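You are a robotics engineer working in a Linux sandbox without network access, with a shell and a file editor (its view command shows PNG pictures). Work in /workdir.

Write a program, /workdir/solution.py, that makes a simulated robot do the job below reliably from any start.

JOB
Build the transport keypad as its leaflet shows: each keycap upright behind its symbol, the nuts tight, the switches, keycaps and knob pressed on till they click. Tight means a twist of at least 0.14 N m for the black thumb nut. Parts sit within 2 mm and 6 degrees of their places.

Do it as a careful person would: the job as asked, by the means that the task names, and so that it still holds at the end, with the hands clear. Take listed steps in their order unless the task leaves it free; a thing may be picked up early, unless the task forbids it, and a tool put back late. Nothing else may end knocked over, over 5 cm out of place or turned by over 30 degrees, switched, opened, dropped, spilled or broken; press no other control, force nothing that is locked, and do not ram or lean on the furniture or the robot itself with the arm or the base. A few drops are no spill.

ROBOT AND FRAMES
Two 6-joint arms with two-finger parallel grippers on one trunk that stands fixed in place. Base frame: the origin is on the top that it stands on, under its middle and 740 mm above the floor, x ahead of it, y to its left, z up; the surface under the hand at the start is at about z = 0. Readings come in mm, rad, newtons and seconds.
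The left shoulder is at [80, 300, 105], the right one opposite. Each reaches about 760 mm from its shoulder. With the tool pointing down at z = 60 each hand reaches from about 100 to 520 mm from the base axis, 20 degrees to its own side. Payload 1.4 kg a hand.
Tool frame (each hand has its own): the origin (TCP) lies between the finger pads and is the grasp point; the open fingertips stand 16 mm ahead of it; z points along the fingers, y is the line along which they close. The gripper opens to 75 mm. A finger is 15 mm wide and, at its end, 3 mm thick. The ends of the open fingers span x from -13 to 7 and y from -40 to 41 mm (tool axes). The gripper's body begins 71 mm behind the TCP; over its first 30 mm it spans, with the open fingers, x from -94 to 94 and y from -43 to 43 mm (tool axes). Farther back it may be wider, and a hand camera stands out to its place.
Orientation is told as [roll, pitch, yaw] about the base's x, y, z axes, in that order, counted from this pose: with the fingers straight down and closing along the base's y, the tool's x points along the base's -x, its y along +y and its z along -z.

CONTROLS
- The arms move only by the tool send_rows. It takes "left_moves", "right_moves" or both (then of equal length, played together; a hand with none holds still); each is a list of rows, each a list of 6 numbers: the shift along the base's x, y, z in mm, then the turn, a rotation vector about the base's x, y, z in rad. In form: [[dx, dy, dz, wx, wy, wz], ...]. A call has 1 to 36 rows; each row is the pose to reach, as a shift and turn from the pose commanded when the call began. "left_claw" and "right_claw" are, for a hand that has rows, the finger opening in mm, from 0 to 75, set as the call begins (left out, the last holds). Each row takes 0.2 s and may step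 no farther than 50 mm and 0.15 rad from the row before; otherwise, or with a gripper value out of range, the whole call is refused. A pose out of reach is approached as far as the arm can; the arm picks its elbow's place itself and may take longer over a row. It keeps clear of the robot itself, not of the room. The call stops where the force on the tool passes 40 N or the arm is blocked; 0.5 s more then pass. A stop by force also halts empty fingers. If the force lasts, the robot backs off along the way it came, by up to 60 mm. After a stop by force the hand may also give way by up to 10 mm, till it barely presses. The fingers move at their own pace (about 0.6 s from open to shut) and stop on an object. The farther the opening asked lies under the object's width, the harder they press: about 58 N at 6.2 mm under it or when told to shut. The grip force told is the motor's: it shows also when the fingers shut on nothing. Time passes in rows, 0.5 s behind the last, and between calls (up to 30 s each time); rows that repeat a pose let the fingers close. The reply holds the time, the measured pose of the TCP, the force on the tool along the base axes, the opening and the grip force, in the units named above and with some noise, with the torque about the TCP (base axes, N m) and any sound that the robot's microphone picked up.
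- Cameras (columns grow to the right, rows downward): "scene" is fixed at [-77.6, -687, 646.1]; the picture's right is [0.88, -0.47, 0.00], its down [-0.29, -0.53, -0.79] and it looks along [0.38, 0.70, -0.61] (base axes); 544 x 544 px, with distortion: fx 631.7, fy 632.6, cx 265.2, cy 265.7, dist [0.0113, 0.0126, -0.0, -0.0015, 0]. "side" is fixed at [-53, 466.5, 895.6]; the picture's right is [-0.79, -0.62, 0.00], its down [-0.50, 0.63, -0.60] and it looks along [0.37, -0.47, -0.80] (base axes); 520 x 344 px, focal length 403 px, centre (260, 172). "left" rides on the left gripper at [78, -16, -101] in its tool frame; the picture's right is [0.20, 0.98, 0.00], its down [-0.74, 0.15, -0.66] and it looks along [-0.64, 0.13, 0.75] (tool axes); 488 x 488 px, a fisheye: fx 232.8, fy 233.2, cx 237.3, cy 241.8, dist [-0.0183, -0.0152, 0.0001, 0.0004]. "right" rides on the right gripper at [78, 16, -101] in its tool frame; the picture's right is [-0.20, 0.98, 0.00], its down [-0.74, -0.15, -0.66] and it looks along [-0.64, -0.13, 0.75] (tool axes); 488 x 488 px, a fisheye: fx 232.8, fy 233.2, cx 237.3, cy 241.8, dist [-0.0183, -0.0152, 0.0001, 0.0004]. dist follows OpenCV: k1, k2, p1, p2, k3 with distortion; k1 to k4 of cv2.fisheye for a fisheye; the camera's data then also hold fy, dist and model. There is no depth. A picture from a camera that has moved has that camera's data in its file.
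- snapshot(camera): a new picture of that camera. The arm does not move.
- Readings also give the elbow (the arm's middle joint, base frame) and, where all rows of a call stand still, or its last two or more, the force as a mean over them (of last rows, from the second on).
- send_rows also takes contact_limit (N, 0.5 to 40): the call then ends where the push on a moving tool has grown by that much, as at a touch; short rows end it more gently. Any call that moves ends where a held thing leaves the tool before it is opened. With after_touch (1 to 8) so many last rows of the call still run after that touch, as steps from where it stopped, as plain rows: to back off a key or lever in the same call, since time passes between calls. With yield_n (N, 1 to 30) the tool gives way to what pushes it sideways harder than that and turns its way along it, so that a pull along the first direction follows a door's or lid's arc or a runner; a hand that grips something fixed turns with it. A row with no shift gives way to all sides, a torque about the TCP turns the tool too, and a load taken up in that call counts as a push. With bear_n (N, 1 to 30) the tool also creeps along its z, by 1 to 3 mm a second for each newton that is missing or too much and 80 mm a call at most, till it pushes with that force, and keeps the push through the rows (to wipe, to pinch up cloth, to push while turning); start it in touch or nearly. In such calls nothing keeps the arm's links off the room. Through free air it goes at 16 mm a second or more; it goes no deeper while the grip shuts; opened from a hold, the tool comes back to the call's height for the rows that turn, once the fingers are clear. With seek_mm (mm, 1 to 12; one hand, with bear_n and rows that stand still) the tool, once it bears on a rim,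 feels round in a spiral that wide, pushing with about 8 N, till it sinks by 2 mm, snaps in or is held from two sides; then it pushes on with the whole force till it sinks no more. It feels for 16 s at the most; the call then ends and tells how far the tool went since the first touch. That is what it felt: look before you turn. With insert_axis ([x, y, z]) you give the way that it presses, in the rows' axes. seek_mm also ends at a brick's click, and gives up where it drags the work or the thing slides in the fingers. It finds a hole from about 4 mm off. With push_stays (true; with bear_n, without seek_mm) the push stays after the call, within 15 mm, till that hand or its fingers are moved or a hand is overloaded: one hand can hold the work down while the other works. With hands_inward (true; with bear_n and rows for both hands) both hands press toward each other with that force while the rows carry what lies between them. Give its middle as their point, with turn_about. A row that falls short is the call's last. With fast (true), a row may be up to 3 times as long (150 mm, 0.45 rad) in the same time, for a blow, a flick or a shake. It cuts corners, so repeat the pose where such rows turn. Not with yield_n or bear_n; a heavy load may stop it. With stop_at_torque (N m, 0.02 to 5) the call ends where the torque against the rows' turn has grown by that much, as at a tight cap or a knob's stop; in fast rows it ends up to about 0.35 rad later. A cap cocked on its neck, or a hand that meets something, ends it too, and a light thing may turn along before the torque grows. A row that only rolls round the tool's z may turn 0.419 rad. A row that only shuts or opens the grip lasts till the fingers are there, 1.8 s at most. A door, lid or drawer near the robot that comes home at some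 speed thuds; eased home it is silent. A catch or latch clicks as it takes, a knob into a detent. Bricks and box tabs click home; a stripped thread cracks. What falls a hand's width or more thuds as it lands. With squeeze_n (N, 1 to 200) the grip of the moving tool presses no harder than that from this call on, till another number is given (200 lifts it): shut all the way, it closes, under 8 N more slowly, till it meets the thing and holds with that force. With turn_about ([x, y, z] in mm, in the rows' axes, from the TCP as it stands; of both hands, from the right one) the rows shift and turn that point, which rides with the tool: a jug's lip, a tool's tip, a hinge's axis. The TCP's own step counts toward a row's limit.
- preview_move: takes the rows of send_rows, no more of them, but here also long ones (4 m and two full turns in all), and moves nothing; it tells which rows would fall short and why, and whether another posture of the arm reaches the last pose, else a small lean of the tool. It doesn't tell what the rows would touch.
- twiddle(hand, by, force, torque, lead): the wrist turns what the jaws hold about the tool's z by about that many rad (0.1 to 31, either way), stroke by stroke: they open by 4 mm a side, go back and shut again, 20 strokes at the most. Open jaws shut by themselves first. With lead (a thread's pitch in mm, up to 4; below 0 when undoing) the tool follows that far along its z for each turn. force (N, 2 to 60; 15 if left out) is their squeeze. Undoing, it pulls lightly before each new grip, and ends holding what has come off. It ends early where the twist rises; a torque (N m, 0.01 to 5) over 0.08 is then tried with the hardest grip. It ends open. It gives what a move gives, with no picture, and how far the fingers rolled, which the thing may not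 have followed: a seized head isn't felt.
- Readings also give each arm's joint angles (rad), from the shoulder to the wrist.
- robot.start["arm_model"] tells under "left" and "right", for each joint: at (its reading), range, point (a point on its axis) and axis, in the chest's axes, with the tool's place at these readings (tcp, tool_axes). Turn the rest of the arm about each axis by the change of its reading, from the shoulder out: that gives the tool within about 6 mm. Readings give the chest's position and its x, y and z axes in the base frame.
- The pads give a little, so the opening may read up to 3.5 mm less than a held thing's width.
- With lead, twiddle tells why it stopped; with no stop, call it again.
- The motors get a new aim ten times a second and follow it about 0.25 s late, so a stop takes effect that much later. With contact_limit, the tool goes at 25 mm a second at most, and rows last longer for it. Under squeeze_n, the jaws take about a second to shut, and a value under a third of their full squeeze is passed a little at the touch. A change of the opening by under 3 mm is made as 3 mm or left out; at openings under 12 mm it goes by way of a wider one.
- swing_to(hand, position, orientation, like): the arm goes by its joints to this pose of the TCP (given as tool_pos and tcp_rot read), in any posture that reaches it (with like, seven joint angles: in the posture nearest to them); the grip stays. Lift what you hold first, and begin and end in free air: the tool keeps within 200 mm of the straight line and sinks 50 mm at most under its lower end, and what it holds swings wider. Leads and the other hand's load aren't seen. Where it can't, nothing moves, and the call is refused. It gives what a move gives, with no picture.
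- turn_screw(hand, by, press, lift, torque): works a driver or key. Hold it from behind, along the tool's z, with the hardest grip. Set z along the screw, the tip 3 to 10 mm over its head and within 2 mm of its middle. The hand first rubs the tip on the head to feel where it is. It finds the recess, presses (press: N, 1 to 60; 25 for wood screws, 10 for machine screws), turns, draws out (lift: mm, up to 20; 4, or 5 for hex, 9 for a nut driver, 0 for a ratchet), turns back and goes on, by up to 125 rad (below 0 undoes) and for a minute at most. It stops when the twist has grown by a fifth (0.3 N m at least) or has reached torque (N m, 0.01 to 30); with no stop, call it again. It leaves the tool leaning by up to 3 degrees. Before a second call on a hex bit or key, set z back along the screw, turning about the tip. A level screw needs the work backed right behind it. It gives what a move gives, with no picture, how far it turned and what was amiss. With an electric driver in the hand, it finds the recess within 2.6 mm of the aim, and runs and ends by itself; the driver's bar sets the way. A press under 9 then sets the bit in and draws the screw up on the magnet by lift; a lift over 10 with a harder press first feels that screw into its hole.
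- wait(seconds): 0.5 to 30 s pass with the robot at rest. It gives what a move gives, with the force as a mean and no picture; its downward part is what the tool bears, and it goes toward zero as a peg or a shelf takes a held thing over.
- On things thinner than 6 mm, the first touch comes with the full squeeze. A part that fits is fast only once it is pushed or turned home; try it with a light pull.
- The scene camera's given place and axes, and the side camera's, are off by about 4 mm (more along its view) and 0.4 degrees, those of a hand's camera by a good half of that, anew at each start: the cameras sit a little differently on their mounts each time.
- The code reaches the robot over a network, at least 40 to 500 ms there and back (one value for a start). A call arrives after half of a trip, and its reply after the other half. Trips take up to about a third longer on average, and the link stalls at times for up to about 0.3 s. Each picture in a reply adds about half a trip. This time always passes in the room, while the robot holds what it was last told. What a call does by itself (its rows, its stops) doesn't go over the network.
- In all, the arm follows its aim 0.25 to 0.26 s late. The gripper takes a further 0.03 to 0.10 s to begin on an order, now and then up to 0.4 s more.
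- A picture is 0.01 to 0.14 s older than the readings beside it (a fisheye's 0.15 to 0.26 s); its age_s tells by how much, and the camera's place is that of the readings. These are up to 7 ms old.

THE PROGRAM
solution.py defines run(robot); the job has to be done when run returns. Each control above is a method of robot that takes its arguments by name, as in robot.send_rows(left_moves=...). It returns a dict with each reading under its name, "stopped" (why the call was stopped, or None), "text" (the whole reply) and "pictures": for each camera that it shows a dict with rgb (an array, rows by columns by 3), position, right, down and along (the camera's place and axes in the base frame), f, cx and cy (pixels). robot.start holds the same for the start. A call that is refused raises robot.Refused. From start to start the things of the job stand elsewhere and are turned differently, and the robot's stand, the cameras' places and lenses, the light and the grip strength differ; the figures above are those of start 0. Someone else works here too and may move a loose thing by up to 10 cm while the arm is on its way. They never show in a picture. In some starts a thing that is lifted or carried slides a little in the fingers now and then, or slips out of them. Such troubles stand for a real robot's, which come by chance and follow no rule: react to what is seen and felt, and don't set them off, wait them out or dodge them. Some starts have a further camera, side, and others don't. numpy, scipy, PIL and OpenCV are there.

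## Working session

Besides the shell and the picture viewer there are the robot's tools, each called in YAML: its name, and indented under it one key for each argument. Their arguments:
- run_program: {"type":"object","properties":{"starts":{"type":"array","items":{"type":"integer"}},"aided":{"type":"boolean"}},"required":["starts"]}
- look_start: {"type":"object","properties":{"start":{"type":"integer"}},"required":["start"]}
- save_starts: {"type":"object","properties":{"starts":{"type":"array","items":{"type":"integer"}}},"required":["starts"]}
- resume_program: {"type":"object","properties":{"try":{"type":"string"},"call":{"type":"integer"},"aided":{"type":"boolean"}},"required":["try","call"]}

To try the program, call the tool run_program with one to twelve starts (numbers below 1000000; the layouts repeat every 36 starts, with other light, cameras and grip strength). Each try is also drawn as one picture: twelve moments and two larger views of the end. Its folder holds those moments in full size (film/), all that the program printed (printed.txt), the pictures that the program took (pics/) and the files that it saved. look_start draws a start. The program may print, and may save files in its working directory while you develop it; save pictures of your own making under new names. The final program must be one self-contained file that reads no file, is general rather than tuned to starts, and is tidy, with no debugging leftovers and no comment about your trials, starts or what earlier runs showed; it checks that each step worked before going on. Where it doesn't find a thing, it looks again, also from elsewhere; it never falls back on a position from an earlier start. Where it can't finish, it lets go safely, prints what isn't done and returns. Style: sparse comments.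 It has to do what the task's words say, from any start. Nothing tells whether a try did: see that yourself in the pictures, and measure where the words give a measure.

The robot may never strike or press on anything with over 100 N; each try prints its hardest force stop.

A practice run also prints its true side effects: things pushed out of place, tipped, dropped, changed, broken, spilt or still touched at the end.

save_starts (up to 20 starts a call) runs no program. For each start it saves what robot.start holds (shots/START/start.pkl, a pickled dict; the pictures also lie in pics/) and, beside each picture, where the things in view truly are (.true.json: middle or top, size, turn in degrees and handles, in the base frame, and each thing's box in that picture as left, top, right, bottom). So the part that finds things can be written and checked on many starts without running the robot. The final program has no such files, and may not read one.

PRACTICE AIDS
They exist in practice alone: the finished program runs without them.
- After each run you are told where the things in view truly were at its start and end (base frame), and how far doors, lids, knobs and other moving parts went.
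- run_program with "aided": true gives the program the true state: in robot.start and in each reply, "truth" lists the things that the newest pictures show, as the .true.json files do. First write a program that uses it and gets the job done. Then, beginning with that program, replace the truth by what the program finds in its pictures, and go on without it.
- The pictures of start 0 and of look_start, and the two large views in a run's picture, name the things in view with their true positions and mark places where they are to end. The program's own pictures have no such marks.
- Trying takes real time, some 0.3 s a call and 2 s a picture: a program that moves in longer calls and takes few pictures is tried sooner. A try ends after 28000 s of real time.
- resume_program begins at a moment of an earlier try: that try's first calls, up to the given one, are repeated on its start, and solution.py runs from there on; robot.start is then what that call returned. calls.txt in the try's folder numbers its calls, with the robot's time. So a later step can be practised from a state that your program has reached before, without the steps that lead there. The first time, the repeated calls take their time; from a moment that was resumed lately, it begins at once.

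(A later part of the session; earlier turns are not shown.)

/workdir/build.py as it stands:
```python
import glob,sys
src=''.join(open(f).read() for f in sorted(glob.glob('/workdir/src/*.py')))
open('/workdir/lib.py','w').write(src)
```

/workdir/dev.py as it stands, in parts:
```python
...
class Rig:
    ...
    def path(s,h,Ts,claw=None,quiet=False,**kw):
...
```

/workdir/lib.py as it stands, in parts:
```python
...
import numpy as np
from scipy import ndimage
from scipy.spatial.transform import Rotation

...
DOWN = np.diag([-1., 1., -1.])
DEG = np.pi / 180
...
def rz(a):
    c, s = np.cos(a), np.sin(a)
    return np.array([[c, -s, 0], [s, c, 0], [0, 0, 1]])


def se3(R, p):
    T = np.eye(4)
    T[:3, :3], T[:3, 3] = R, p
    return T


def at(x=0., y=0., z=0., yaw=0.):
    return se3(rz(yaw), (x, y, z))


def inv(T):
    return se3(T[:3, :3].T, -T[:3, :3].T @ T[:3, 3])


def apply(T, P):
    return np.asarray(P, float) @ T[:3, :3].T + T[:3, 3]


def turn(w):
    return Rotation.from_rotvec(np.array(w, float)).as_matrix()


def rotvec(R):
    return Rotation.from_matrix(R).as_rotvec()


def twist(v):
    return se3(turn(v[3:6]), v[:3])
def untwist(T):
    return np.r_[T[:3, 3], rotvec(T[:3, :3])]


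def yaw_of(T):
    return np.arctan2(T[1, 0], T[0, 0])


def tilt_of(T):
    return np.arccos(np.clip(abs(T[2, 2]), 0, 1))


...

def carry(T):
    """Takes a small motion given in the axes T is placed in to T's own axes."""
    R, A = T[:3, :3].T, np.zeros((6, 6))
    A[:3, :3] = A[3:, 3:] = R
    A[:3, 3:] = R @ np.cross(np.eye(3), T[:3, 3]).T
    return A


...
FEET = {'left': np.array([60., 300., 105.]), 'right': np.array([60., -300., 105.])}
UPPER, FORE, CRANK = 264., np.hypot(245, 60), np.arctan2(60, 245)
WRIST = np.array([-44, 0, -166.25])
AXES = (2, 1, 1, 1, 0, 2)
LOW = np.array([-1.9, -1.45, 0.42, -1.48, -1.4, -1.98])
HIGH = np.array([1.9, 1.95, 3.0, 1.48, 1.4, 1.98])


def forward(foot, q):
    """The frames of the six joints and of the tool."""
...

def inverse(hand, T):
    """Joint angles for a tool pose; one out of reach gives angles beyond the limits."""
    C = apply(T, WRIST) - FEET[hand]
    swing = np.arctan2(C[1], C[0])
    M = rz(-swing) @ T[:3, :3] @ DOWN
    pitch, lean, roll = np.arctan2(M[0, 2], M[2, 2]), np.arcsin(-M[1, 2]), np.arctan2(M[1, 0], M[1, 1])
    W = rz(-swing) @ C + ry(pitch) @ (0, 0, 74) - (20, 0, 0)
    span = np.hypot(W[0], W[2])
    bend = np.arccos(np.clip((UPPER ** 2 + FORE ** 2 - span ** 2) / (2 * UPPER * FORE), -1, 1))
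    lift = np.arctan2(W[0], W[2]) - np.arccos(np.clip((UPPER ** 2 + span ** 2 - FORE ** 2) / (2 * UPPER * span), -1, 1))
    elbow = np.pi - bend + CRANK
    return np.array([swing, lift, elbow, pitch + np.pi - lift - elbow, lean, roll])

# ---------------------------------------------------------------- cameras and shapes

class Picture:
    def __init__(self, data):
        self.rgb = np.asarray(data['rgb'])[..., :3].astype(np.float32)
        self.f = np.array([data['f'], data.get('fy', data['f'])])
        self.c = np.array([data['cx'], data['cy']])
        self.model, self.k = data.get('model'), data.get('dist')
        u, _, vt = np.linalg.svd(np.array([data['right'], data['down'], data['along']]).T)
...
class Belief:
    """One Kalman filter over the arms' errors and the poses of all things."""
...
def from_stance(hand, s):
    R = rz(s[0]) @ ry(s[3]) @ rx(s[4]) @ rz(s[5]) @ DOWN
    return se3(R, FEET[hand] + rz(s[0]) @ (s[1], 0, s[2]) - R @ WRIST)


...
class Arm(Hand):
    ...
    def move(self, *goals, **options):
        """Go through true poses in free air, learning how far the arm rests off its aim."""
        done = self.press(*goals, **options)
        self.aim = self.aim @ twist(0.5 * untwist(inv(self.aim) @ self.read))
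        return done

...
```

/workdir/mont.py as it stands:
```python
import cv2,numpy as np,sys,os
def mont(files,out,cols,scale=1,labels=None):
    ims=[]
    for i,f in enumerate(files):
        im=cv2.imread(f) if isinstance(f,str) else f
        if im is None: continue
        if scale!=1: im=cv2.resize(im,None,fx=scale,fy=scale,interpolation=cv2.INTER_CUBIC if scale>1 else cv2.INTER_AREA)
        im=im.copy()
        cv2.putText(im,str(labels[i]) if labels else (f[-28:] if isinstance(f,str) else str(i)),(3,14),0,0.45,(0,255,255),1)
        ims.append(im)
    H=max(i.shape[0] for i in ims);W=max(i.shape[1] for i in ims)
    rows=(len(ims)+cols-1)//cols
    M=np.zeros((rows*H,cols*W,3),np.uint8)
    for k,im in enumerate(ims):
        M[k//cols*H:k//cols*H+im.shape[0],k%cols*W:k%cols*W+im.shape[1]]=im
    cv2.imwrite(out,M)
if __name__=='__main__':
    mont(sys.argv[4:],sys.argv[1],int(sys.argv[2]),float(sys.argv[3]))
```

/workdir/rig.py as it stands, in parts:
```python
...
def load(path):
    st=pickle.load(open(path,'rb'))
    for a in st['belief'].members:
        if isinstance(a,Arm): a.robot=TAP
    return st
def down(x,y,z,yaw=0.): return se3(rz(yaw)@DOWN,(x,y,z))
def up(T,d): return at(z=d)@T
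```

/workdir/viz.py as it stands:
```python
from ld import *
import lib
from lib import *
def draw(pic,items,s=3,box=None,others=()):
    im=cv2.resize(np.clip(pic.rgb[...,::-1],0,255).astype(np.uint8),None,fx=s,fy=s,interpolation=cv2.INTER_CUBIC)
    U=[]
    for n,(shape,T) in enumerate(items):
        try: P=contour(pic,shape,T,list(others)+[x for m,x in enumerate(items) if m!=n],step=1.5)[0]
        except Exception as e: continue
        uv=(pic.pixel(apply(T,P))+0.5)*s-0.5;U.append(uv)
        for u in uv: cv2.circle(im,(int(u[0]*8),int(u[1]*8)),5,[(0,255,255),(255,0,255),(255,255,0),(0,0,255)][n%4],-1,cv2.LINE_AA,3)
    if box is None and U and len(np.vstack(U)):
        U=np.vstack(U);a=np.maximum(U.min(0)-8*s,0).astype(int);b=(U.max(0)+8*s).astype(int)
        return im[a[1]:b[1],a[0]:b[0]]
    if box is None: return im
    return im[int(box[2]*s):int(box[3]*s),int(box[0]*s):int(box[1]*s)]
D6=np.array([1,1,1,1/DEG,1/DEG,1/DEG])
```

```bash
cd /workdir && python - <<'EOF'
s=open('src/a_geo.py').read()
s=s.replace('''def at(x=0., y=0., z=0., yaw=0.):
    return se3(rz(yaw), (x, y, z))


def inv(T):
    return se3(T[:3, :3].T, -T[:3, :3].T @ T[:3, 3])


def apply(T, P):
    return np.asarray(P, float) @ T[:3, :3].T + T[:3, 3]
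''','''def at(x=0., y=0., z=0., yaw=0.):
    """An upright pose; arrays give a stack of them."""
    T = np.zeros(np.broadcast(x, y, z, yaw).shape + (4, 4)) + np.eye(4)
    T[..., 0, 0] = T[..., 1, 1] = np.cos(yaw)
    T[..., 0, 1], T[..., 1, 0] = -np.sin(yaw), np.sin(yaw)
    T[..., 0, 3], T[..., 1, 3], T[..., 2, 3] = x, y, z
    return T


def down(x=0., y=0., z=0., yaw=0.):
    return at(x, y, z, yaw) @ se3(DOWN, (0, 0, 0))


def up(T, height):
    return at(z=height) @ T


def apply(T, P):
    P = np.asarray(P, float)
    return P @ np.swapaxes(T[..., :3, :3], -1, -2) + (T[..., None, :3, 3] if P.ndim > 1 else T[..., :3, 3])
''').replace("from scipy import ndimage\n","from numpy.linalg import inv\nfrom scipy import ndimage\n").replace("return np.arctan2(T[1, 0], T[0, 0])","return np.arctan2(T[..., 1, 0], T[..., 0, 0])").replace("abs(T[2, 2])","abs(T[..., 2, 2])").replace("\n\n\n\ndef carry","\n\n\ndef carry")
open('src/a_geo.py','w').write(s)
s=open('src/b_kin.py').read()
a=s.index("def inverse")
s=s[:a]+'''def inverse(hand, T):
    """Joint angles for tool poses; one out of reach gives angles beyond the limits."""
    x, y, z = np.moveaxis(apply(T, WRIST) - FEET[hand], -1, 0)
    swing = np.arctan2(y, x)
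    M = at(yaw=-swing)[..., :3, :3] @ T[..., :3, :3] @ DOWN
    pitch, lean, roll = np.arctan2(M[..., 0, 2], M[..., 2, 2]), np.arcsin(-M[..., 1, 2]), np.arctan2(M[..., 1, 0], M[..., 1, 1])
    out, high = np.hypot(x, y) + 74 * np.sin(pitch) - 20, z + 74 * np.cos(pitch)
    span = np.hypot(out, high)
    bend = np.arccos(np.clip((UPPER ** 2 + FORE ** 2 - span ** 2) / (2 * UPPER * FORE), -1, 1))
    lift = np.arctan2(out, high) - np.arccos(np.clip((UPPER ** 2 + span ** 2 - FORE ** 2) / (2 * UPPER * span), -1, 1))
    elbow = np.pi - bend + CRANK
    return np.stack([swing, lift, elbow, pitch + np.pi - lift - elbow, lean, roll], -1)


def loaded(hand, T, force):
    """The pose to aim at so that the soft joints push straight down with force at T."""
    foot, q = at(*FEET[hand]), inverse(hand, T)
    moments = [np.cross((T - F)[:3, 3], (0, 0, -force)) @ F[:3, a] for F, a in zip(forward(foot, q), AXES)]
    return forward(foot, q + moments / STIFFNESS)[-1]

'''
s=s.replace("HIGH = np.array([1.9, 1.95, 3.0, 1.48, 1.4, 1.98])\n","HIGH = np.array([1.9, 1.95, 3.0, 1.48, 1.4, 1.98])\nSTIFFNESS = np.array([80, 80, 80, 10, 10, 10]) * 1000.\n")
open('src/b_kin.py','w').write(s)
s=open('rig.py').read()
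s=s[:s.index("def down(")]
open('rig.py','w').write(s)
EOF
python build.py; python - <<'EOF'
import sys;sys.path.insert(0,'/workdir')
from lib import *
np.set_printoptions(precision=2,suppress=True,linewidth=200)
import pickle
st=pickle.load(open('/workdir/shots/0/start.pkl','rb'))
print([j['range'] for j in st['arm_model']['left']['joints']] if 'joints' in st['arm_model']['left'] else st['arm_model']['left'])
q=np.array([.3,.5,1.5,1.,.2,.7]);T=forward(at(*FEET['left']),q)[-1];print(inverse('left',T),inverse('left',np.stack([T,T]))[1])
for roll in(0,.8,1.57,1.9):
  r=np.arange(150,560,1.)
  print(roll,[(z,int(r[(inverse('left',down(60+r,300,z,roll))[:,3]<1.44)].max())) for z in(20,35,50,65,80,100,120,140,150)])
print(untwist(inv(down(400,300,40))@loaded('left',down(400,300,40),20)),untwist(inv(down(400,300,40,1.57))@loaded('left',down(400,300,40,1.57),20)))
EOF
cat > solution.py <<'EOF'
import sys; sys.path.insert(0,'/workdir')
from rig import *
def run(robot):
    b=Belief();out=[]
    for name,s in(('left',1),('right',-1)):
        a=Arm(robot,b,name);pics=[dict(reply={k:v for k,v in robot.start.items() if k!='pictures'},pic=robot.start['pictures'][name],play=a.play.copy())]
        for sw,r,z,roll in((30,260,150,0),(-15,260,150,0),(-55,260,150,0),(-50,310,130,75),(-10,310,130,-75),(35,310,130,-75),(0,290,100,0)):
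            a.move(from_stance(name,np.array([s*sw*DEG,r,z+61,0,0,s*roll*DEG])),hold=2)
            r=robot.snapshot(camera=name);pics.append(dict(reply={k:v for k,v in a.reply.items() if k!='pictures'},pic=r['pictures'][name],play=a.play.copy()))
        a.move(from_stance(name,np.array([s*30*DEG,260,210,0,0,0])))
        out.append(pics)
    pickle.dump(out,open('survey.pkl','wb'))
EOF
```

```text
{'at': [0.00611, 0.44698, 0.0, 1.32977, 1.3837, 1.56294, 0.00646], 'range': [[-2.58309, 3.01942], [-1.53589, 2.05949], [0.0, 0.0], [0.03491, 3.05433], [-1.53589, 1.53589], [0.03491, 3.10669], [-2.05949, 2.05949]], 'point': [[60.0, 300.0, -40.9], [80.0, 299.9, 0.0], [80.0, 299.9, 0.0], [194.1, 299.2, 238.1], [446.2, 297.6, 246.8], [484.3, 297.4, 172.1], [444.1, 297.4, 137.5]], 'axis': [[0.0, 0.0, -1.0], [0.0061, 1.0, 0.0], [0.0, 0.0, 0.0], [0.0061, 1.0, 0.0], [0.0061, 1.0, 0.0], [0.9998, -0.0061, -0.0187], [0.0188, 0.0078, 0.9998]], 'slides': [False, False, False, False, False, False, False], 'tcp': [397.7, 296.4, 7.4], 'tool_axes': [[-0.9998, -0.0003, 0.0188], [-0.0004, 1.0, -0.0078], [-0.0188, -0.0078, -0.9998]]}
[0.3 0.5 1.5 1.  0.2 0.7] [0.3 0.5 1.5 1.  0.2 0.7]
0 [(20, 457), (35, 448), (50, 438), (65, 426), (80, 412), (100, 389), (120, 360), (140, 318), (150, 283)]
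0.8 [(20, 470), (35, 461), (50, 450), (65, 438), (80, 424), (100, 401), (120, 372), (140, 329), (150, 295)]
1.57 [(20, 499), (35, 490), (50, 480), (65, 468), (80, 454), (100, 431), (120, 401), (140, 359), (150, 324)]
1.9 [(20, 514), (35, 505), (50, 494), (65, 482), (80, 468), (100, 445), (120, 416), (140, 373), (150, 339)]
[ 1.57  0.   39.49  0.    0.04  0.  ] [-11.46  25.48  40.2   -0.14  -0.07   0.01]
```

run_program:
  starts: [37,39,42,43,44,48,51,54,57,58,61,69]

```text
start 37: the program ran to its end; ended at 48 s after 30 calls; force stops 0; side effects: none; picture: runs/015_start37/film.png
truly, at the start (base frame, mm): keypad base middle [208.0, 39.0, 20.0], turned -148.0 degrees; circuit board middle [380.0, 420.0, 26.0], turned 92.0 degrees; switch plate middle [324.0, 336.0, 19.0], turned -92.0 degrees; black thumb nut middle [373.0, -170.0, 15.0], turned 179.0 degrees; black thumb nut middle [372.0, -230.0, 15.0], turned 179.0 degrees; key switch middle [244.0, 406.0, 16.0], turned 122.0 degrees; key switch middle [256.0, 356.0, 16.0], turned 40.0 degrees; key switch middle [235.0, 311.0, 16.0], turned -92.0 degrees; key switch middle [233.0, 255.0, 16.0], turned -92.0 degrees; key switch middle [178.0, 397.0, 16.0], turned -92.0 degrees; key switch middle [176.0, 341.0, 16.0], turned -92.0 degrees; key switch middle [174.0, 285.0, 16.0], turned -92.0 degrees; grey keycap middle [208.0, -202.0, 13.0], turned -91.0 degrees; blue keycap middle [277.0, -231.0, 13.0], turned -91.0 degrees; green keycap middle [203.0, -296.0, 13.0], turned -26.0 degrees; white keycap middle [290.0, -327.0, 13.0], turned -105.0 degrees
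truly, at the end (base frame, mm): keypad base middle [208.0, 39.0, 20.0], turned -148.0 degrees; circuit board middle [380.0, 420.0, 26.0], turned 92.0 degrees; switch plate middle [324.0, 336.0, 19.0], turned -92.0 degrees; black thumb nut middle [373.0, -170.0, 15.0], turned 179.0 degrees; black thumb nut middle [372.0, -230.0, 15.0], turned 179.0 degrees; key switch middle [244.0, 406.0, 16.0], turned 122.0 degrees; key switch middle [256.0, 356.0, 16.0], turned 40.0 degrees; key switch middle [235.0, 311.0, 16.0], turned -92.0 degrees; key switch middle [233.0, 255.0, 16.0], turned -92.0 degrees; key switch middle [178.0, 397.0, 16.0], turned -92.0 degrees; key switch middle [176.0, 341.0, 16.0], turned -92.0 degrees; key switch middle [174.0, 285.0, 16.0], turned -92.0 degrees; grey keycap middle [208.0, -202.0, 13.0], turned -91.0 degrees; blue keycap middle [277.0, -231.0, 13.0], turned -91.0 degrees; green keycap middle [203.0, -296.0, 13.0], turned -26.0 degrees; white keycap middle [290.0, -327.0, 13.0], turned -105.0 degrees

start 39: the program ran to its end; ended at 50 s after 30 calls; force stops 0; side effects: none; picture: runs/015_start39/film.png
truly, at the start (base frame, mm): keypad base middle [318.0, 105.0, 20.0], turned -170.0 degrees; circuit board middle [450.0, 441.0, 26.0], turned -133.0 degrees; switch plate middle [385.0, 346.0, 19.0], turned -90.0 degrees; black thumb nut middle [407.0, -132.0, 15.0], turned -178.0 degrees; black thumb nut middle [421.0, -192.0, 15.0], turned 178.0 degrees; key switch middle [316.0, 411.0, 16.0], turned -28.0 degrees; key switch middle [296.0, 358.0, 16.0], turned -60.0 degrees; key switch middle [297.0, 318.0, 16.0], turned -91.0 degrees; key switch middle [296.0, 262.0, 16.0], turned -91.0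 degrees; key switch middle [238.0, 403.0, 16.0], turned -91.0 degrees; key switch middle [250.0, 365.0, 16.0], turned 34.0 degrees; key switch middle [245.0, 311.0, 16.0], turned 145.0 degrees; grey keycap middle [257.0, -160.0, 13.0], turned -92.0 degrees; blue keycap middle [315.0, -202.0, 13.0], turned -140.0 degrees; green keycap middle [244.0, -286.0, 13.0], turned 142.0 degrees; white keycap middle [322.0, -303.0, 13.0], turned -92.0 degrees
truly, at the end (base frame, mm): keypad base middle [318.0, 105.0, 20.0], turned -170.0 degrees; circuit board middle [450.0, 441.0, 26.0], turned -133.0 degrees; switch plate middle [385.0, 346.0, 19.0], turned -90.0 degrees; black thumb nut middle [407.0, -132.0, 15.0], turned -178.0 degrees; black thumb nut middle [421.0, -192.0, 15.0], turned 178.0 degrees; key switch middle [316.0, 411.0, 16.0], turned -28.0 degrees; key switch middle [296.0, 358.0, 16.0], turned -60.0 degrees; key switch middle [297.0, 318.0, 16.0], turned -91.0 degrees; key switch middle [296.0, 262.0, 16.0], turned -91.0 degrees; key switch middle [238.0, 403.0, 16.0], turned -91.0 degrees; key switch middle [250.0, 365.0, 16.0], turned 34.0 degrees; key switch middle [245.0, 311.0, 16.0], turned 145.0 degrees; grey keycap middle [257.0, -160.0, 13.0], turned -92.0 degrees; blue keycap middle [315.0, -202.0, 13.0], turned -140.0 degrees; green keycap middle [244.0, -286.0, 13.0], turned 142.0 degrees; white keycap middle [322.0, -303.0, 13.0], turned -92.0 degrees

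start 42: the program ran to its end; ended at 49 s after 30 calls; force stops 1, the hardest at 58 N; side effects: none; picture: runs/015_start42/film.png
truly, at the start (base frame, mm): keypad base middle [241.0, -171.0, 20.0], turned -46.0 degrees; circuit board middle [451.0, 203.0, 25.0], turned 179.0 degrees; switch plate middle [328.0, 117.0, 19.0], turned -90.0 degrees; black thumb nut middle [365.0, -377.0, 15.0], turned -117.0 degrees; black thumb nut middle [367.0, -429.0, 15.0], turned 176.0 degrees; key switch middle [241.0, 201.0, 16.0], turned -90.0 degrees; key switch middle [233.0, 130.0, 16.0], turned -134.0 degrees; key switch middle [241.0, 89.0, 16.0], turned -90.0 degrees; key switch middle [241.0, 33.0, 16.0], turned -90.0 degrees; key switch middle [181.0, 173.0, 16.0], turned -90.0 degrees; key switch middle [181.0, 117.0, 16.0], turned -90.0 degrees; key switch middle [164.0, 49.0, 16.0], turned 88.0 degrees; grey keycap middle [192.0, -409.0, 13.0], turned 101.0 degrees; blue keycap middle [272.0, -425.0, 13.0], turned -94.0 degrees; green keycap middle [197.0, -504.0, 13.0], turned -94.0 degrees; white keycap middle [265.0, -536.0, 13.0], turned -94.0 degrees
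truly, at the end (base frame, mm): keypad base middle [241.0, -171.0, 20.0], turned -46.0 degrees; circuit board middle [451.0, 203.0, 25.0], turned 179.0 degrees; switch plate middle [328.0, 117.0, 19.0], turned -90.0 degrees; black thumb nut middle [365.0, -377.0, 15.0], turned -117.0 degrees; black thumb nut middle [367.0, -429.0, 15.0], turned 176.0 degrees; key switch middle [241.0, 201.0, 16.0], turned -90.0 degrees; key switch middle [233.0, 130.0, 16.0], turned -134.0 degrees; key switch middle [241.0, 89.0, 16.0], turned -90.0 degrees; key switch middle [241.0, 33.0, 16.0], turned -90.0 degrees; key switch middle [181.0, 173.0, 16.0], turned -90.0 degrees; key switch middle [181.0, 117.0, 16.0], turned -90.0 degrees; key switch middle [164.0, 49.0, 16.0], turned 88.0 degrees; grey keycap middle [192.0, -409.0, 13.0], turned 101.0 degrees; blue keycap middle [272.0, -425.0, 13.0], turned -94.0 degrees; green keycap middle [197.0, -504.0, 13.0], turned -94.0 degrees; white keycap middle [265.0, -536.0, 13.0], turned -94.0 degrees

start 43: the program ran to its end; ended at 50 s after 30 calls; force stops 0; side effects: none; picture: runs/015_start43/film.png
truly, at the start (base frame, mm): keypad base middle [359.0, 35.0, 20.0], turned -8.0 degrees; circuit board middle [338.0, 379.0, 26.0], turned -88.0 degrees; switch plate middle [377.0, 372.0, 19.0], turned -87.0 degrees; black thumb nut middle [404.0, -161.0, 15.0], turned 146.0 degrees; black thumb nut middle [410.0, -207.0, 15.0], turned 176.0 degrees; key switch middle [284.0, 451.0, 16.0], turned -87.0 degrees; key switch middle [288.0, 395.0, 16.0], turned -87.0 degrees; key switch middle [291.0, 339.0, 16.0], turned -87.0 degrees; key switch middle [294.0, 284.0, 16.0], turned -87.0 degrees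; key switch middle [226.0, 420.0, 16.0], turned -87.0 degrees; key switch middle [229.0, 364.0, 16.0], turned -87.0 degrees; key switch middle [250.0, 324.0, 16.0], turned 62.0 degrees; grey keycap middle [247.0, -170.0, 13.0], turned -94.0 degrees; blue keycap middle [315.0, -203.0, 13.0], turned -94.0 degrees; green keycap middle [240.0, -282.0, 13.0], turned -94.0 degrees; white keycap middle [308.0, -314.0, 13.0], turned -94.0 degrees
truly, at the end (base frame, mm): keypad base middle [359.0, 35.0, 20.0], turned -8.0 degrees; circuit board middle [338.0, 379.0, 26.0], turned -88.0 degrees; switch plate middle [377.0, 372.0, 19.0], turned -87.0 degrees; black thumb nut middle [404.0, -161.0, 15.0], turned 146.0 degrees; black thumb nut middle [410.0, -207.0, 15.0], turned 176.0 degrees; key switch middle [284.0, 451.0, 16.0], turned -87.0 degrees; key switch middle [288.0, 395.0, 16.0], turned -87.0 degrees; key switch middle [291.0, 339.0, 16.0], turned -87.0 degrees; key switch middle [294.0, 284.0, 16.0], turned -87.0 degrees; key switch middle [226.0, 420.0, 16.0], turned -87.0 degrees; key switch middle [229.0, 364.0, 16.0], turned -87.0 degrees; key switch middle [250.0, 324.0, 16.0], turned 62.0 degrees; grey keycap middle [247.0, -170.0, 13.0], turned -94.0 degrees; blue keycap middle [315.0, -203.0, 13.0], turned -94.0 degrees; green keycap middle [240.0, -282.0, 13.0], turned -94.0 degrees; white keycap middle [308.0, -314.0, 13.0], turned -94.0 degrees

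start 44: the program ran to its end; ended at 50 s after 30 calls; force stops 1, the hardest at 40 N; side effects: none; picture: runs/015_start44/film.png
truly, at the start (base frame, mm): keypad base middle [304.0, -189.0, 20.0], turned -12.0 degrees; circuit board middle [509.0, 225.0, 20.0], turned -136.0 degrees; switch plate middle [377.0, 185.0, 19.0], turned -86.0 degrees; black thumb nut middle [411.0, -330.0, 15.0], turned 176.0 degrees; black thumb nut middle [407.0, -390.0, 15.0], turned 176.0 degrees; key switch middle [284.0, 263.0, 16.0], turned -86.0 degrees; key switch middle [288.0, 207.0, 16.0], turned -86.0 degrees; key switch middle [292.0, 151.0, 16.0], turned -86.0 degrees; key switch middle [296.0, 95.0, 16.0], turned -86.0 degrees; key switch middle [226.0, 231.0, 16.0], turned -86.0 degrees; key switch middle [240.0, 183.0, 16.0], turned -164.0 degrees; key switch middle [234.0, 119.0, 16.0], turned -86.0 degrees; grey keycap middle [244.0, -353.0, 13.0], turned -94.0 degrees; blue keycap middle [312.0, -386.0, 13.0], turned -94.0 degrees; green keycap middle [228.0, -463.0, 13.0], turned -170.0 degrees; white keycap middle [316.0, -516.0, 13.0], turned -118.0 degrees
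truly, at the end (base frame, mm): keypad base middle [304.0, -189.0, 20.0], turned -12.0 degrees; circuit board middle [509.0, 225.0, 20.0], turned -136.0 degrees; switch plate middle [377.0, 185.0, 19.0], turned -86.0 degrees; black thumb nut middle [411.0, -330.0, 15.0], turned 176.0 degrees; black thumb nut middle [407.0, -390.0, 15.0], turned 176.0 degrees; key switch middle [284.0, 263.0, 16.0], turned -86.0 degrees; key switch middle [288.0, 207.0, 16.0], turned -86.0 degrees; key switch middle [292.0, 151.0, 16.0], turned -86.0 degrees; key switch middle [296.0, 95.0, 16.0], turned -86.0 degrees; key switch middle [226.0, 231.0, 16.0], turned -86.0 degrees; key switch middle [240.0, 183.0, 16.0], turned -164.0 degrees; key switch middle [234.0, 119.0, 16.0], turned -86.0 degrees; grey keycap middle [244.0, -353.0, 13.0], turned -94.0 degrees; blue keycap middle [312.0, -386.0, 13.0], turned -94.0 degrees; green keycap middle [228.0, -463.0, 13.0], turned -170.0 degrees; white keycap middle [316.0, -516.0, 13.0], turned -118.0 degrees

start 48: the program ran to its end; ended at 62 s after 30 calls; force stops 0; side effects: none; picture: runs/015_start48/film.png
truly, at the start (base frame, mm): keypad base middle [290.0, 132.0, 20.0], turned -154.0 degrees; circuit board middle [466.0, 629.0, 23.0], turned 50.0 degrees; switch plate middle [378.0, 516.0, 19.0], turned -94.0 degrees; black thumb nut middle [421.0, -33.0, 15.0], turned -180.0 degrees; black thumb nut middle [421.0, -93.0, 15.0], turned 180.0 degrees; key switch middle [296.0, 606.0, 16.0], turned -94.0 degrees; key switch middle [305.0, 531.0, 16.0], turned -51.0 degrees; key switch middle [289.0, 494.0, 16.0], turned -94.0 degrees; key switch middle [285.0, 438.0, 16.0], turned -94.0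 degrees; key switch middle [234.0, 582.0, 16.0], turned -94.0 degrees; key switch middle [246.0, 540.0, 16.0], turned 63.0 degrees; key switch middle [227.0, 470.0, 16.0], turned -94.0 degrees; grey keycap middle [256.0, -67.0, 13.0], turned -90.0 degrees; blue keycap middle [326.0, -95.0, 13.0], turned -90.0 degrees; green keycap middle [256.0, -179.0, 13.0], turned -90.0 degrees; white keycap middle [326.0, -207.0, 13.0], turned -90.0 degrees
truly, at the end (base frame, mm): keypad base middle [290.0, 132.0, 20.0], turned -154.0 degrees; circuit board middle [466.0, 629.0, 23.0], turned 50.0 degrees; switch plate middle [378.0, 516.0, 19.0], turned -94.0 degrees; black thumb nut middle [421.0, -33.0, 15.0], turned -180.0 degrees; black thumb nut middle [421.0, -93.0, 15.0], turned 180.0 degrees; key switch middle [296.0, 606.0, 16.0], turned -94.0 degrees; key switch middle [305.0, 531.0, 16.0], turned -51.0 degrees; key switch middle [289.0, 494.0, 16.0], turned -94.0 degrees; key switch middle [285.0, 438.0, 16.0], turned -94.0 degrees; key switch middle [234.0, 582.0, 16.0], turned -94.0 degrees; key switch middle [246.0, 540.0, 16.0], turned 63.0 degrees; key switch middle [227.0, 470.0, 16.0], turned -94.0 degrees; grey keycap middle [256.0, -67.0, 13.0], turned -90.0 degrees; blue keycap middle [326.0, -95.0, 13.0], turned -90.0 degrees; green keycap middle [256.0, -179.0, 13.0], turned -90.0 degrees; white keycap middle [326.0, -207.0, 13.0], turned -90.0 degrees

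start 51: the program ran to its end; ended at 48 s after 30 calls; force stops 0; side effects: none; picture: runs/015_start51/film.png
truly, at the start (base frame, mm): keypad base middle [304.0, 130.0, 20.0], turned -157.0 degrees; circuit board middle [401.0, 593.0, 29.0], turned 86.0 degrees; switch plate middle [371.0, 501.0, 19.0], turned -94.0 degrees; black thumb nut middle [421.0, -33.0, 15.0], turned 180.0 degrees; black thumb nut middle [421.0, -93.0, 15.0], turned 180.0 degrees; key switch middle [289.0, 591.0, 16.0], turned -94.0 degrees; key switch middle [297.0, 551.0, 16.0], turned -133.0 degrees; key switch middle [299.0, 468.0, 16.0], turned -59.0 degrees; key switch middle [285.0, 434.0, 16.0], turned 65.0 degrees; key switch middle [227.0, 566.0, 16.0], turned -94.0 degrees; key switch middle [223.0, 511.0, 16.0], turned -94.0 degrees; key switch middle [218.0, 436.0, 16.0], turned 125.0 degrees; grey keycap middle [256.0, -67.0, 13.0], turned -90.0 degrees; blue keycap middle [326.0, -95.0, 13.0], turned -90.0 degrees; green keycap middle [256.0, -179.0, 13.0], turned -90.0 degrees; white keycap middle [326.0, -207.0, 13.0], turned -90.0 degrees
truly, at the end (base frame, mm): keypad base middle [304.0, 130.0, 20.0], turned -157.0 degrees; circuit board middle [401.0, 593.0, 29.0], turned 86.0 degrees; switch plate middle [371.0, 501.0, 19.0], turned -94.0 degrees; black thumb nut middle [421.0, -33.0, 15.0], turned 180.0 degrees; black thumb nut middle [421.0, -93.0, 15.0], turned 180.0 degrees; key switch middle [289.0, 591.0, 16.0], turned -94.0 degrees; key switch middle [297.0, 551.0, 16.0], turned -133.0 degrees; key switch middle [299.0, 468.0, 16.0], turned -59.0 degrees; key switch middle [285.0, 434.0, 16.0], turned 65.0 degrees;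 key switch middle [227.0, 566.0, 16.0], turned -94.0 degrees; key switch middle [223.0, 511.0, 16.0], turned -94.0 degrees; key switch middle [218.0, 436.0, 16.0], turned 125.0 degrees; grey keycap middle [256.0, -67.0, 13.0], turned -90.0 degrees; blue keycap middle [326.0, -95.0, 13.0], turned -90.0 degrees; green keycap middle [256.0, -179.0, 13.0], turned -90.0 degrees; white keycap middle [326.0, -207.0, 13.0], turned -90.0 degrees

start 54: the program ran to its end; ended at 55 s after 30 calls; force stops 0; side effects: none; picture: runs/015_start54/film.png
truly, at the start (base frame, mm): keypad base middle [266.0, 55.0, 20.0], turned -12.0 degrees; circuit board middle [416.0, 381.0, 29.0], turned 115.0 degrees; switch plate middle [381.0, 363.0, 19.0], turned -93.0 degrees; black thumb nut middle [412.0, -138.0, 15.0], turned -179.0 degrees; black thumb nut middle [413.0, -198.0, 15.0], turned -179.0 degrees; key switch middle [296.0, 451.0, 16.0], turned -93.0 degrees; key switch middle [294.0, 395.0, 16.0], turned -93.0 degrees; key switch middle [290.0, 320.0, 16.0], turned 140.0 degrees; key switch middle [289.0, 283.0, 16.0], turned -93.0 degrees; key switch middle [235.0, 425.0, 16.0], turned -93.0 degrees; key switch middle [233.0, 370.0, 16.0], turned -93.0 degrees; key switch middle [230.0, 314.0, 16.0], turned -93.0 degrees; grey keycap middle [238.0, -183.0, 13.0], turned -9.0 degrees; blue keycap middle [315.0, -182.0, 13.0], turned 77.0 degrees; green keycap middle [249.0, -286.0, 13.0], turned -89.0 degrees; white keycap middle [320.0, -313.0, 13.0], turned -89.0 degrees
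truly, at the end (base frame, mm): keypad base middle [266.0, 55.0, 20.0], turned -12.0 degrees; circuit board middle [416.0, 381.0, 29.0], turned 115.0 degrees; switch plate middle [381.0, 363.0, 19.0], turned -93.0 degrees; black thumb nut middle [412.0, -138.0, 15.0], turned -179.0 degrees; black thumb nut middle [413.0, -198.0, 15.0], turned -179.0 degrees; key switch middle [296.0, 451.0, 16.0], turned -93.0 degrees; key switch middle [294.0, 395.0, 16.0], turned -93.0 degrees; key switch middle [290.0, 320.0, 16.0], turned 140.0 degrees; key switch middle [289.0, 283.0, 16.0], turned -93.0 degrees; key switch middle [235.0, 425.0, 16.0], turned -93.0 degrees; key switch middle [233.0, 370.0, 16.0], turned -93.0 degrees; key switch middle [230.0, 314.0, 16.0], turned -93.0 degrees; grey keycap middle [238.0, -183.0, 13.0], turned -9.0 degrees; blue keycap middle [315.0, -182.0, 13.0], turned 77.0 degrees; green keycap middle [249.0, -286.0, 13.0], turned -89.0 degrees; white keycap middle [320.0, -313.0, 13.0], turned -89.0 degrees

start 57: the program ran to its end; ended at 47 s after 30 calls; force stops 1, the hardest at 54 N; side effects: none; picture: runs/015_start57/film.png
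truly, at the start (base frame, mm): keypad base middle [285.0, -177.0, 20.0], turned -166.0 degrees; circuit board middle [423.0, 174.0, 26.0], turned -135.0 degrees; switch plate middle [325.0, 134.0, 19.0], turned -87.0 degrees; black thumb nut middle [340.0, -363.0, 15.0], turned -19.0 degrees; black thumb nut middle [361.0, -432.0, 15.0], turned -178.0 degrees; key switch middle [234.0, 214.0, 16.0], turned -87.0 degrees; key switch middle [236.0, 158.0, 16.0], turned -87.0 degrees; key switch middle [239.0, 102.0, 16.0], turned -87.0 degrees; key switch middle [234.0, 30.0, 16.0], turned 95.0 degrees; key switch middle [175.0, 184.0, 16.0], turned -87.0 degrees; key switch middle [177.0, 128.0, 16.0], turned -87.0 degrees; key switch middle [180.0, 72.0, 16.0], turned -87.0 degrees; grey keycap middle [195.0, -411.0, 13.0], turned -88.0 degrees; blue keycap middle [266.0, -437.0, 13.0], turned -88.0 degrees; green keycap middle [199.0, -523.0, 13.0], turned -88.0 degrees; white keycap middle [279.0, -532.0, 13.0], turned -81.0 degrees
truly, at the end (base frame, mm): keypad base middle [285.0, -177.0, 20.0], turned -166.0 degrees; circuit board middle [423.0, 174.0, 26.0], turned -135.0 degrees; switch plate middle [325.0, 134.0, 19.0], turned -87.0 degrees; black thumb nut middle [340.0, -363.0, 15.0], turned -19.0 degrees; black thumb nut middle [361.0, -432.0, 15.0], turned -178.0 degrees; key switch middle [234.0, 214.0, 16.0], turned -87.0 degrees; key switch middle [236.0, 158.0, 16.0], turned -87.0 degrees; key switch middle [239.0, 102.0, 16.0], turned -87.0 degrees; key switch middle [234.0, 30.0, 16.0], turned 95.0 degrees; key switch middle [175.0, 184.0, 16.0], turned -87.0 degrees; key switch middle [177.0, 128.0, 16.0], turned -87.0 degrees; key switch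 middle [180.0, 72.0, 16.0], turned -87.0 degrees; grey keycap middle [195.0, -411.0, 13.0], turned -88.0 degrees; blue keycap middle [266.0, -437.0, 13.0], turned -88.0 degrees; green keycap middle [199.0, -523.0, 13.0], turned -88.0 degrees; white keycap middle [279.0, -532.0, 13.0], turned -81.0 degrees

start 58: the program ran to its end; ended at 53 s after 30 calls; force stops 0; side effects: none; picture: runs/015_start58/film.png
truly, at the start (base frame, mm): keypad base middle [346.0, 87.0, 20.0], turned -139.0 degrees; circuit board middle [355.0, 500.0, 28.0], turned 96.0 degrees; switch plate middle [378.0, 366.0, 19.0], turned -89.0 degrees; black thumb nut middle [405.0, -125.0, 15.0], turned 174.0 degrees; black thumb nut middle [398.0, -185.0, 15.0], turned 174.0 degrees; key switch middle [288.0, 447.0, 16.0], turned -89.0 degrees; key switch middle [289.0, 391.0, 16.0], turned -89.0 degrees; key switch middle [290.0, 335.0, 16.0], turned -89.0 degrees; key switch middle [292.0, 279.0, 16.0], turned -89.0 degrees; key switch middle [228.0, 418.0, 16.0], turned -89.0 degrees; key switch middle [243.0, 351.0, 16.0], turned 172.0 degrees; key switch middle [250.0, 297.0, 16.0], turned 61.0 degrees; grey keycap middle [237.0, -140.0, 13.0], turned -96.0 degrees; blue keycap middle [304.0, -176.0, 13.0], turned -96.0 degrees; green keycap middle [225.0, -252.0, 13.0], turned -96.0 degrees; white keycap middle [291.0, -287.0, 13.0], turned -96.0 degrees
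truly, at the end (base frame, mm): keypad base middle [346.0, 87.0, 20.0], turned -139.0 degrees; circuit board middle [355.0, 500.0, 28.0], turned 96.0 degrees; switch plate middle [378.0, 366.0, 19.0], turned -89.0 degrees; black thumb nut middle [405.0, -125.0, 15.0], turned 174.0 degrees; black thumb nut middle [398.0, -185.0, 15.0], turned 174.0 degrees; key switch middle [288.0, 447.0, 16.0], turned -89.0 degrees; key switch middle [289.0, 391.0, 16.0], turned -89.0 degrees; key switch middle [290.0, 335.0, 16.0], turned -89.0 degrees; key switch middle [292.0, 279.0, 16.0], turned -89.0 degrees; key switch middle [228.0, 418.0, 16.0], turned -89.0 degrees; key switch middle [243.0, 351.0, 16.0], turned 172.0 degrees; key switch middle [250.0, 297.0, 16.0], turned 61.0 degrees; grey keycap middle [237.0, -140.0, 13.0], turned -96.0 degrees; blue keycap middle [304.0, -176.0, 13.0], turned -96.0 degrees; green keycap middle [225.0, -252.0, 13.0], turned -96.0 degrees; white keycap middle [291.0, -287.0, 13.0], turned -96.0 degrees

start 61: the program ran to its end; ended at 48 s after 30 calls; force stops 0; side effects: none; picture: runs/015_start61/film.png
truly, at the start (base frame, mm): keypad base middle [395.0, 69.0, 20.0], turned -60.0 degrees; circuit board middle [433.0, 389.0, 29.0], turned 66.0 degrees; switch plate middle [378.0, 356.0, 19.0], turned -91.0 degrees; black thumb nut middle [396.0, -132.0, 15.0], turned -176.0 degrees; black thumb nut middle [401.0, -192.0, 15.0], turned -176.0 degrees; key switch middle [293.0, 441.0, 16.0], turned -91.0 degrees; key switch middle [291.0, 385.0, 16.0], turned -91.0 degrees; key switch middle [300.0, 321.0, 16.0], turned -31.0 degrees; key switch middle [289.0, 273.0, 16.0], turned -91.0 degrees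; key switch middle [232.0, 415.0, 16.0], turned -91.0 degrees; key switch middle [231.0, 359.0, 16.0], turned -91.0 degrees; key switch middle [249.0, 313.0, 16.0], turned 121.0 degrees; grey keycap middle [234.0, -178.0, 13.0], turned -86.0 degrees; blue keycap middle [301.0, -214.0, 13.0], turned -97.0 degrees; green keycap middle [225.0, -294.0, 13.0], turned 67.0 degrees; white keycap middle [314.0, -297.0, 13.0], turned 115.0 degrees
truly, at the end (base frame, mm): keypad base middle [395.0, 69.0, 20.0], turned -60.0 degrees; circuit board middle [433.0, 389.0, 29.0], turned 66.0 degrees; switch plate middle [378.0, 356.0, 19.0], turned -91.0 degrees; black thumb nut middle [396.0, -132.0, 15.0], turned -176.0 degrees; black thumb nut middle [401.0, -192.0, 15.0], turned -176.0 degrees; key switch middle [293.0, 441.0, 16.0], turned -91.0 degrees; key switch middle [291.0, 385.0, 16.0], turned -91.0 degrees; key switch middle [300.0, 321.0, 16.0], turned -31.0 degrees; key switch middle [289.0, 273.0, 16.0], turned -91.0 degrees; key switch middle [232.0, 415.0, 16.0], turned -91.0 degrees; key switch middle [231.0, 359.0, 16.0], turned -91.0 degrees; key switch middle [249.0, 313.0, 16.0], turned 121.0 degrees; grey keycap middle [234.0, -178.0, 13.0], turned -86.0 degrees; blue keycap middle [301.0, -214.0, 13.0], turned -97.0 degrees; green keycap middle [225.0, -294.0, 13.0], turned 67.0 degrees; white keycap middle [314.0, -297.0, 13.0], turned 115.0 degrees

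start 69: the program ran to its end; ended at 47 s after 30 calls; force stops 1, the hardest at 42 N; side effects: none; picture: runs/015_start69/film.png
truly, at the start (base frame, mm): keypad base middle [258.0, -149.0, 20.0], turned 174.0 degrees; circuit board middle [503.0, 213.0, 25.0], turned -48.0 degrees; switch plate middle [379.0, 167.0, 19.0], turned -90.0 degrees; black thumb nut middle [402.0, -302.0, 15.0], turned 7.0 degrees; black thumb nut middle [415.0, -365.0, 15.0], turned 178.0 degrees; key switch middle [304.0, 241.0, 16.0], turned -136.0 degrees; key switch middle [291.0, 195.0, 16.0], turned -90.0 degrees; key switch middle [291.0, 139.0, 16.0], turned -90.0 degrees; key switch middle [291.0, 83.0, 16.0], turned -90.0 degrees; key switch middle [230.0, 203.0, 16.0], turned 56.0 degrees; key switch middle [245.0, 163.0, 16.0], turned 73.0 degrees; key switch middle [231.0, 111.0, 16.0], turned -90.0 degrees; grey keycap middle [232.0, -315.0, 13.0], turned -60.0 degrees; blue keycap middle [323.0, -354.0, 13.0], turned -6.0 degrees; green keycap middle [247.0, -445.0, 13.0], turned -92.0 degrees; white keycap middle [316.0, -476.0, 13.0], turned -92.0 degrees
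truly, at the end (base frame, mm): keypad base middle [258.0, -149.0, 20.0], turned 174.0 degrees; circuit board middle [503.0, 213.0, 25.0], turned -48.0 degrees; switch plate middle [379.0, 167.0, 19.0], turned -90.0 degrees; black thumb nut middle [402.0, -302.0, 15.0], turned 7.0 degrees; black thumb nut middle [415.0, -365.0, 15.0], turned 178.0 degrees; key switch middle [304.0, 241.0, 16.0], turned -136.0 degrees; key switch middle [291.0, 195.0, 16.0], turned -90.0 degrees; key switch middle [291.0, 139.0, 16.0], turned -90.0 degrees; key switch middle [291.0, 83.0, 16.0], turned -90.0 degrees; key switch middle [230.0, 203.0, 16.0], turned 56.0 degrees; key switch middle [245.0, 163.0, 16.0], turned 73.0 degrees; key switch middle [231.0, 111.0, 16.0], turned -90.0 degrees; grey keycap middle [232.0, -315.0, 13.0], turned -60.0 degrees; blue keycap middle [323.0, -354.0, 13.0], turned -6.0 degrees; green keycap middle [247.0, -445.0, 13.0], turned -92.0 degrees; white keycap middle [316.0, -476.0, 13.0], turned -92.0 degrees
```

```bash
cd /workdir && grep -i -n "stop" runs/015_start{42,44,57,69}/calls.txt | cut -c1-300; head -5 runs/015_start42/calls.txt | cut -c1-200; python - <<'EOF'
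import pickle,numpy as np,glob
for i in range(36):
    s=pickle.load(open(f'/workdir/shots/{i}/start.pkl','rb'))
    if abs(np.array(s['left_tool_pos'])-(398,296,115)).max()>15 or abs(np.array(s['right_tool_pos'])-(398,-296,115)).max()>15: print(i,s['left_tool_pos'],s['left_tcp_rot'],s['right_tool_pos'],s['right_tcp_rot'])
for st in(42,44,57,69):
  for k,pics in enumerate(pickle.load(open(f'/workdir/runs/015_start{st}/survey.pkl','rb'))):
    for n,p in enumerate(pics):
        h=('left','right')[k];r=p['reply']
        if r.get('stopped'): print(st,h,n,r[h+'_tool_pos'],r[h+'_force'],r['stopped'])
EOF
```

```text
1 2.2 s send_rows
2 2.4 s snapshot
3 4.8 s send_rows
4 5.0 s snapshot
5 7.6 s send_rows
12 [213.2, 515.7, 110.7] [0.012, 0.004, 0.003] [398.7, -297.1, 118.0] [0.004, 0.03, -0.003]
15 [214.7, 513.4, 111.8] [0.007, 0.005, 0.0] [398.8, -296.7, 119.1] [0.004, 0.029, -0.005]
21 [399.0, 296.5, 116.0] [-0.005, 0.012, 0.0] [187.3, -630.2, 121.2] [-0.019, 0.003, -0.007]
42 left 1 [294.0, 363.5, 142.1] [-0.8, -0.5, -0.6] stopped in row 9 (left hand): the arm was blocked; the commanded pose is now the measured one
42 left 6 [373.9, 352.2, 142.8] [-1.7, -0.9, -1.1] stopped in row 6 (left hand): the force on the tool passed its limit at 58 N (the readings are from after the stop); the commanded pose is now the measured one
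44 left 6 [331.6, 440.3, 130.2] [-2.2, -3.4, -3.1] stopped in row 9 (left hand): the force on the tool passed its limit at 40 N (the readings are from after the stop); the commanded pose is now the measured one
57 left 1 [291.8, 358.8, 144.3] [1.9, -1.1, 0.7] stopped in row 9 (left hand): the arm was blocked (hand on something outside); the commanded pose is now the measured one
57 left 6 [376.3, 357.7, 142.7] [-1.3, -1.6, -0.4] stopped in row 7 (left hand): the force on the tool passed its limit at 54 N (the readings are from after the stop); the commanded pose is now the measured one
69 left 6 [349.0, 410.3, 138.3] [-0.1, -0.7, 0.0] stopped in row 9 (left hand): the force on the tool passed its limit at 42 N (the readings are from after the stop); the commanded pose is now the measured one
```

View /workdir/runs/015_start42/film.png

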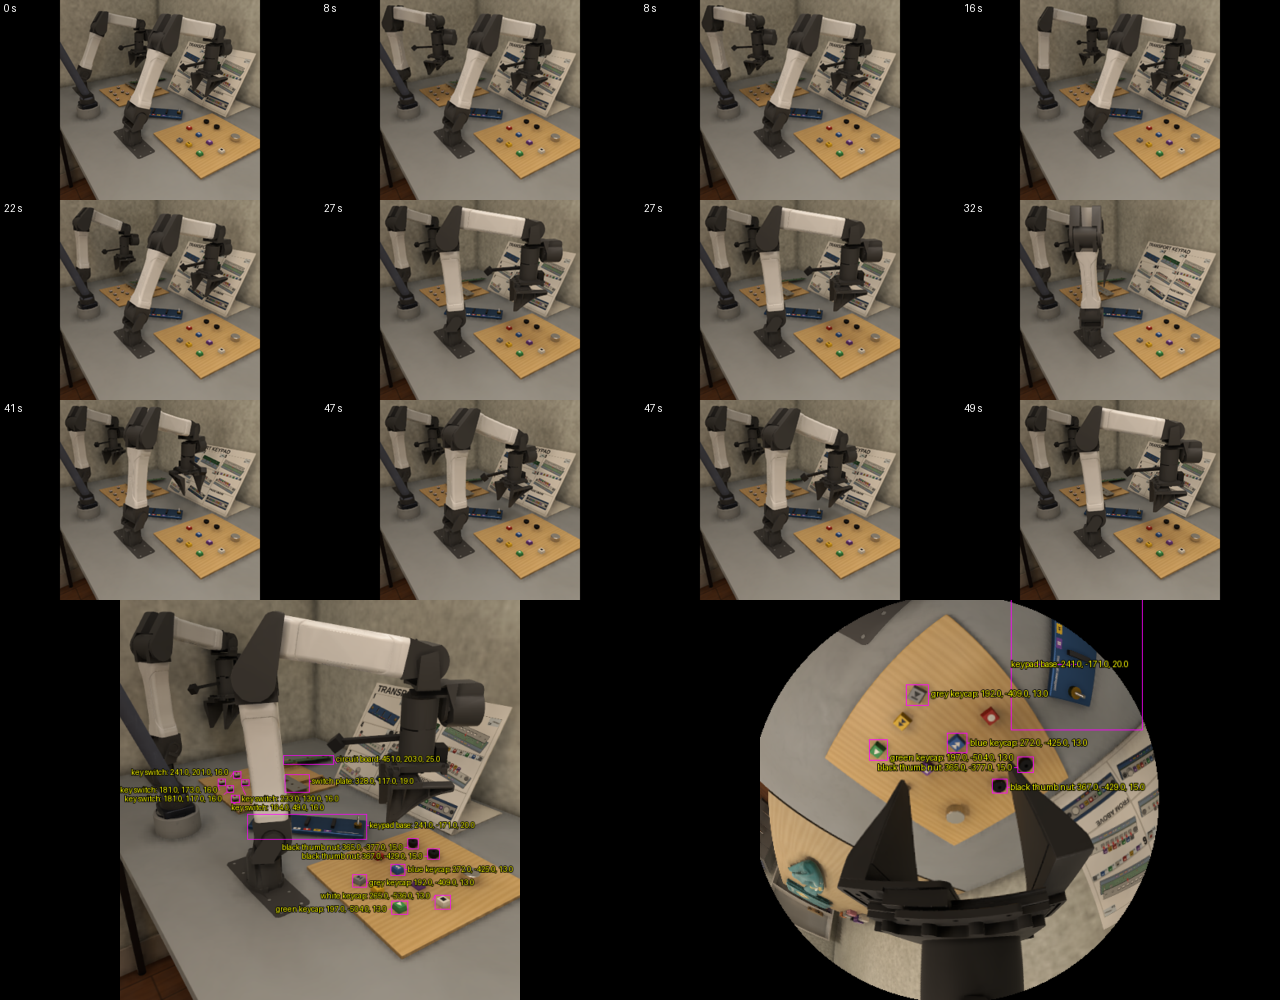

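```bash
cd /workdir
python - <<'EOF'
import pickle,sys,numpy as np;sys.path.insert(0,'/workdir')
from mont import mont
ims=[]
for st,k in((43,0),(43,1),(48,0),(57,1)):
    p=pickle.load(open(f'/workdir/runs/015_start{st}/survey.pkl','rb'))[k]
    ims+=[np.ascontiguousarray(np.asarray(p[n]['pic']['rgb'])[:400,:,::-1]) for n in(0,2,3,4,5)]
mont(ims,'/workdir/v/a.png',5,.8)
EOF
```

```text
(no output)
```

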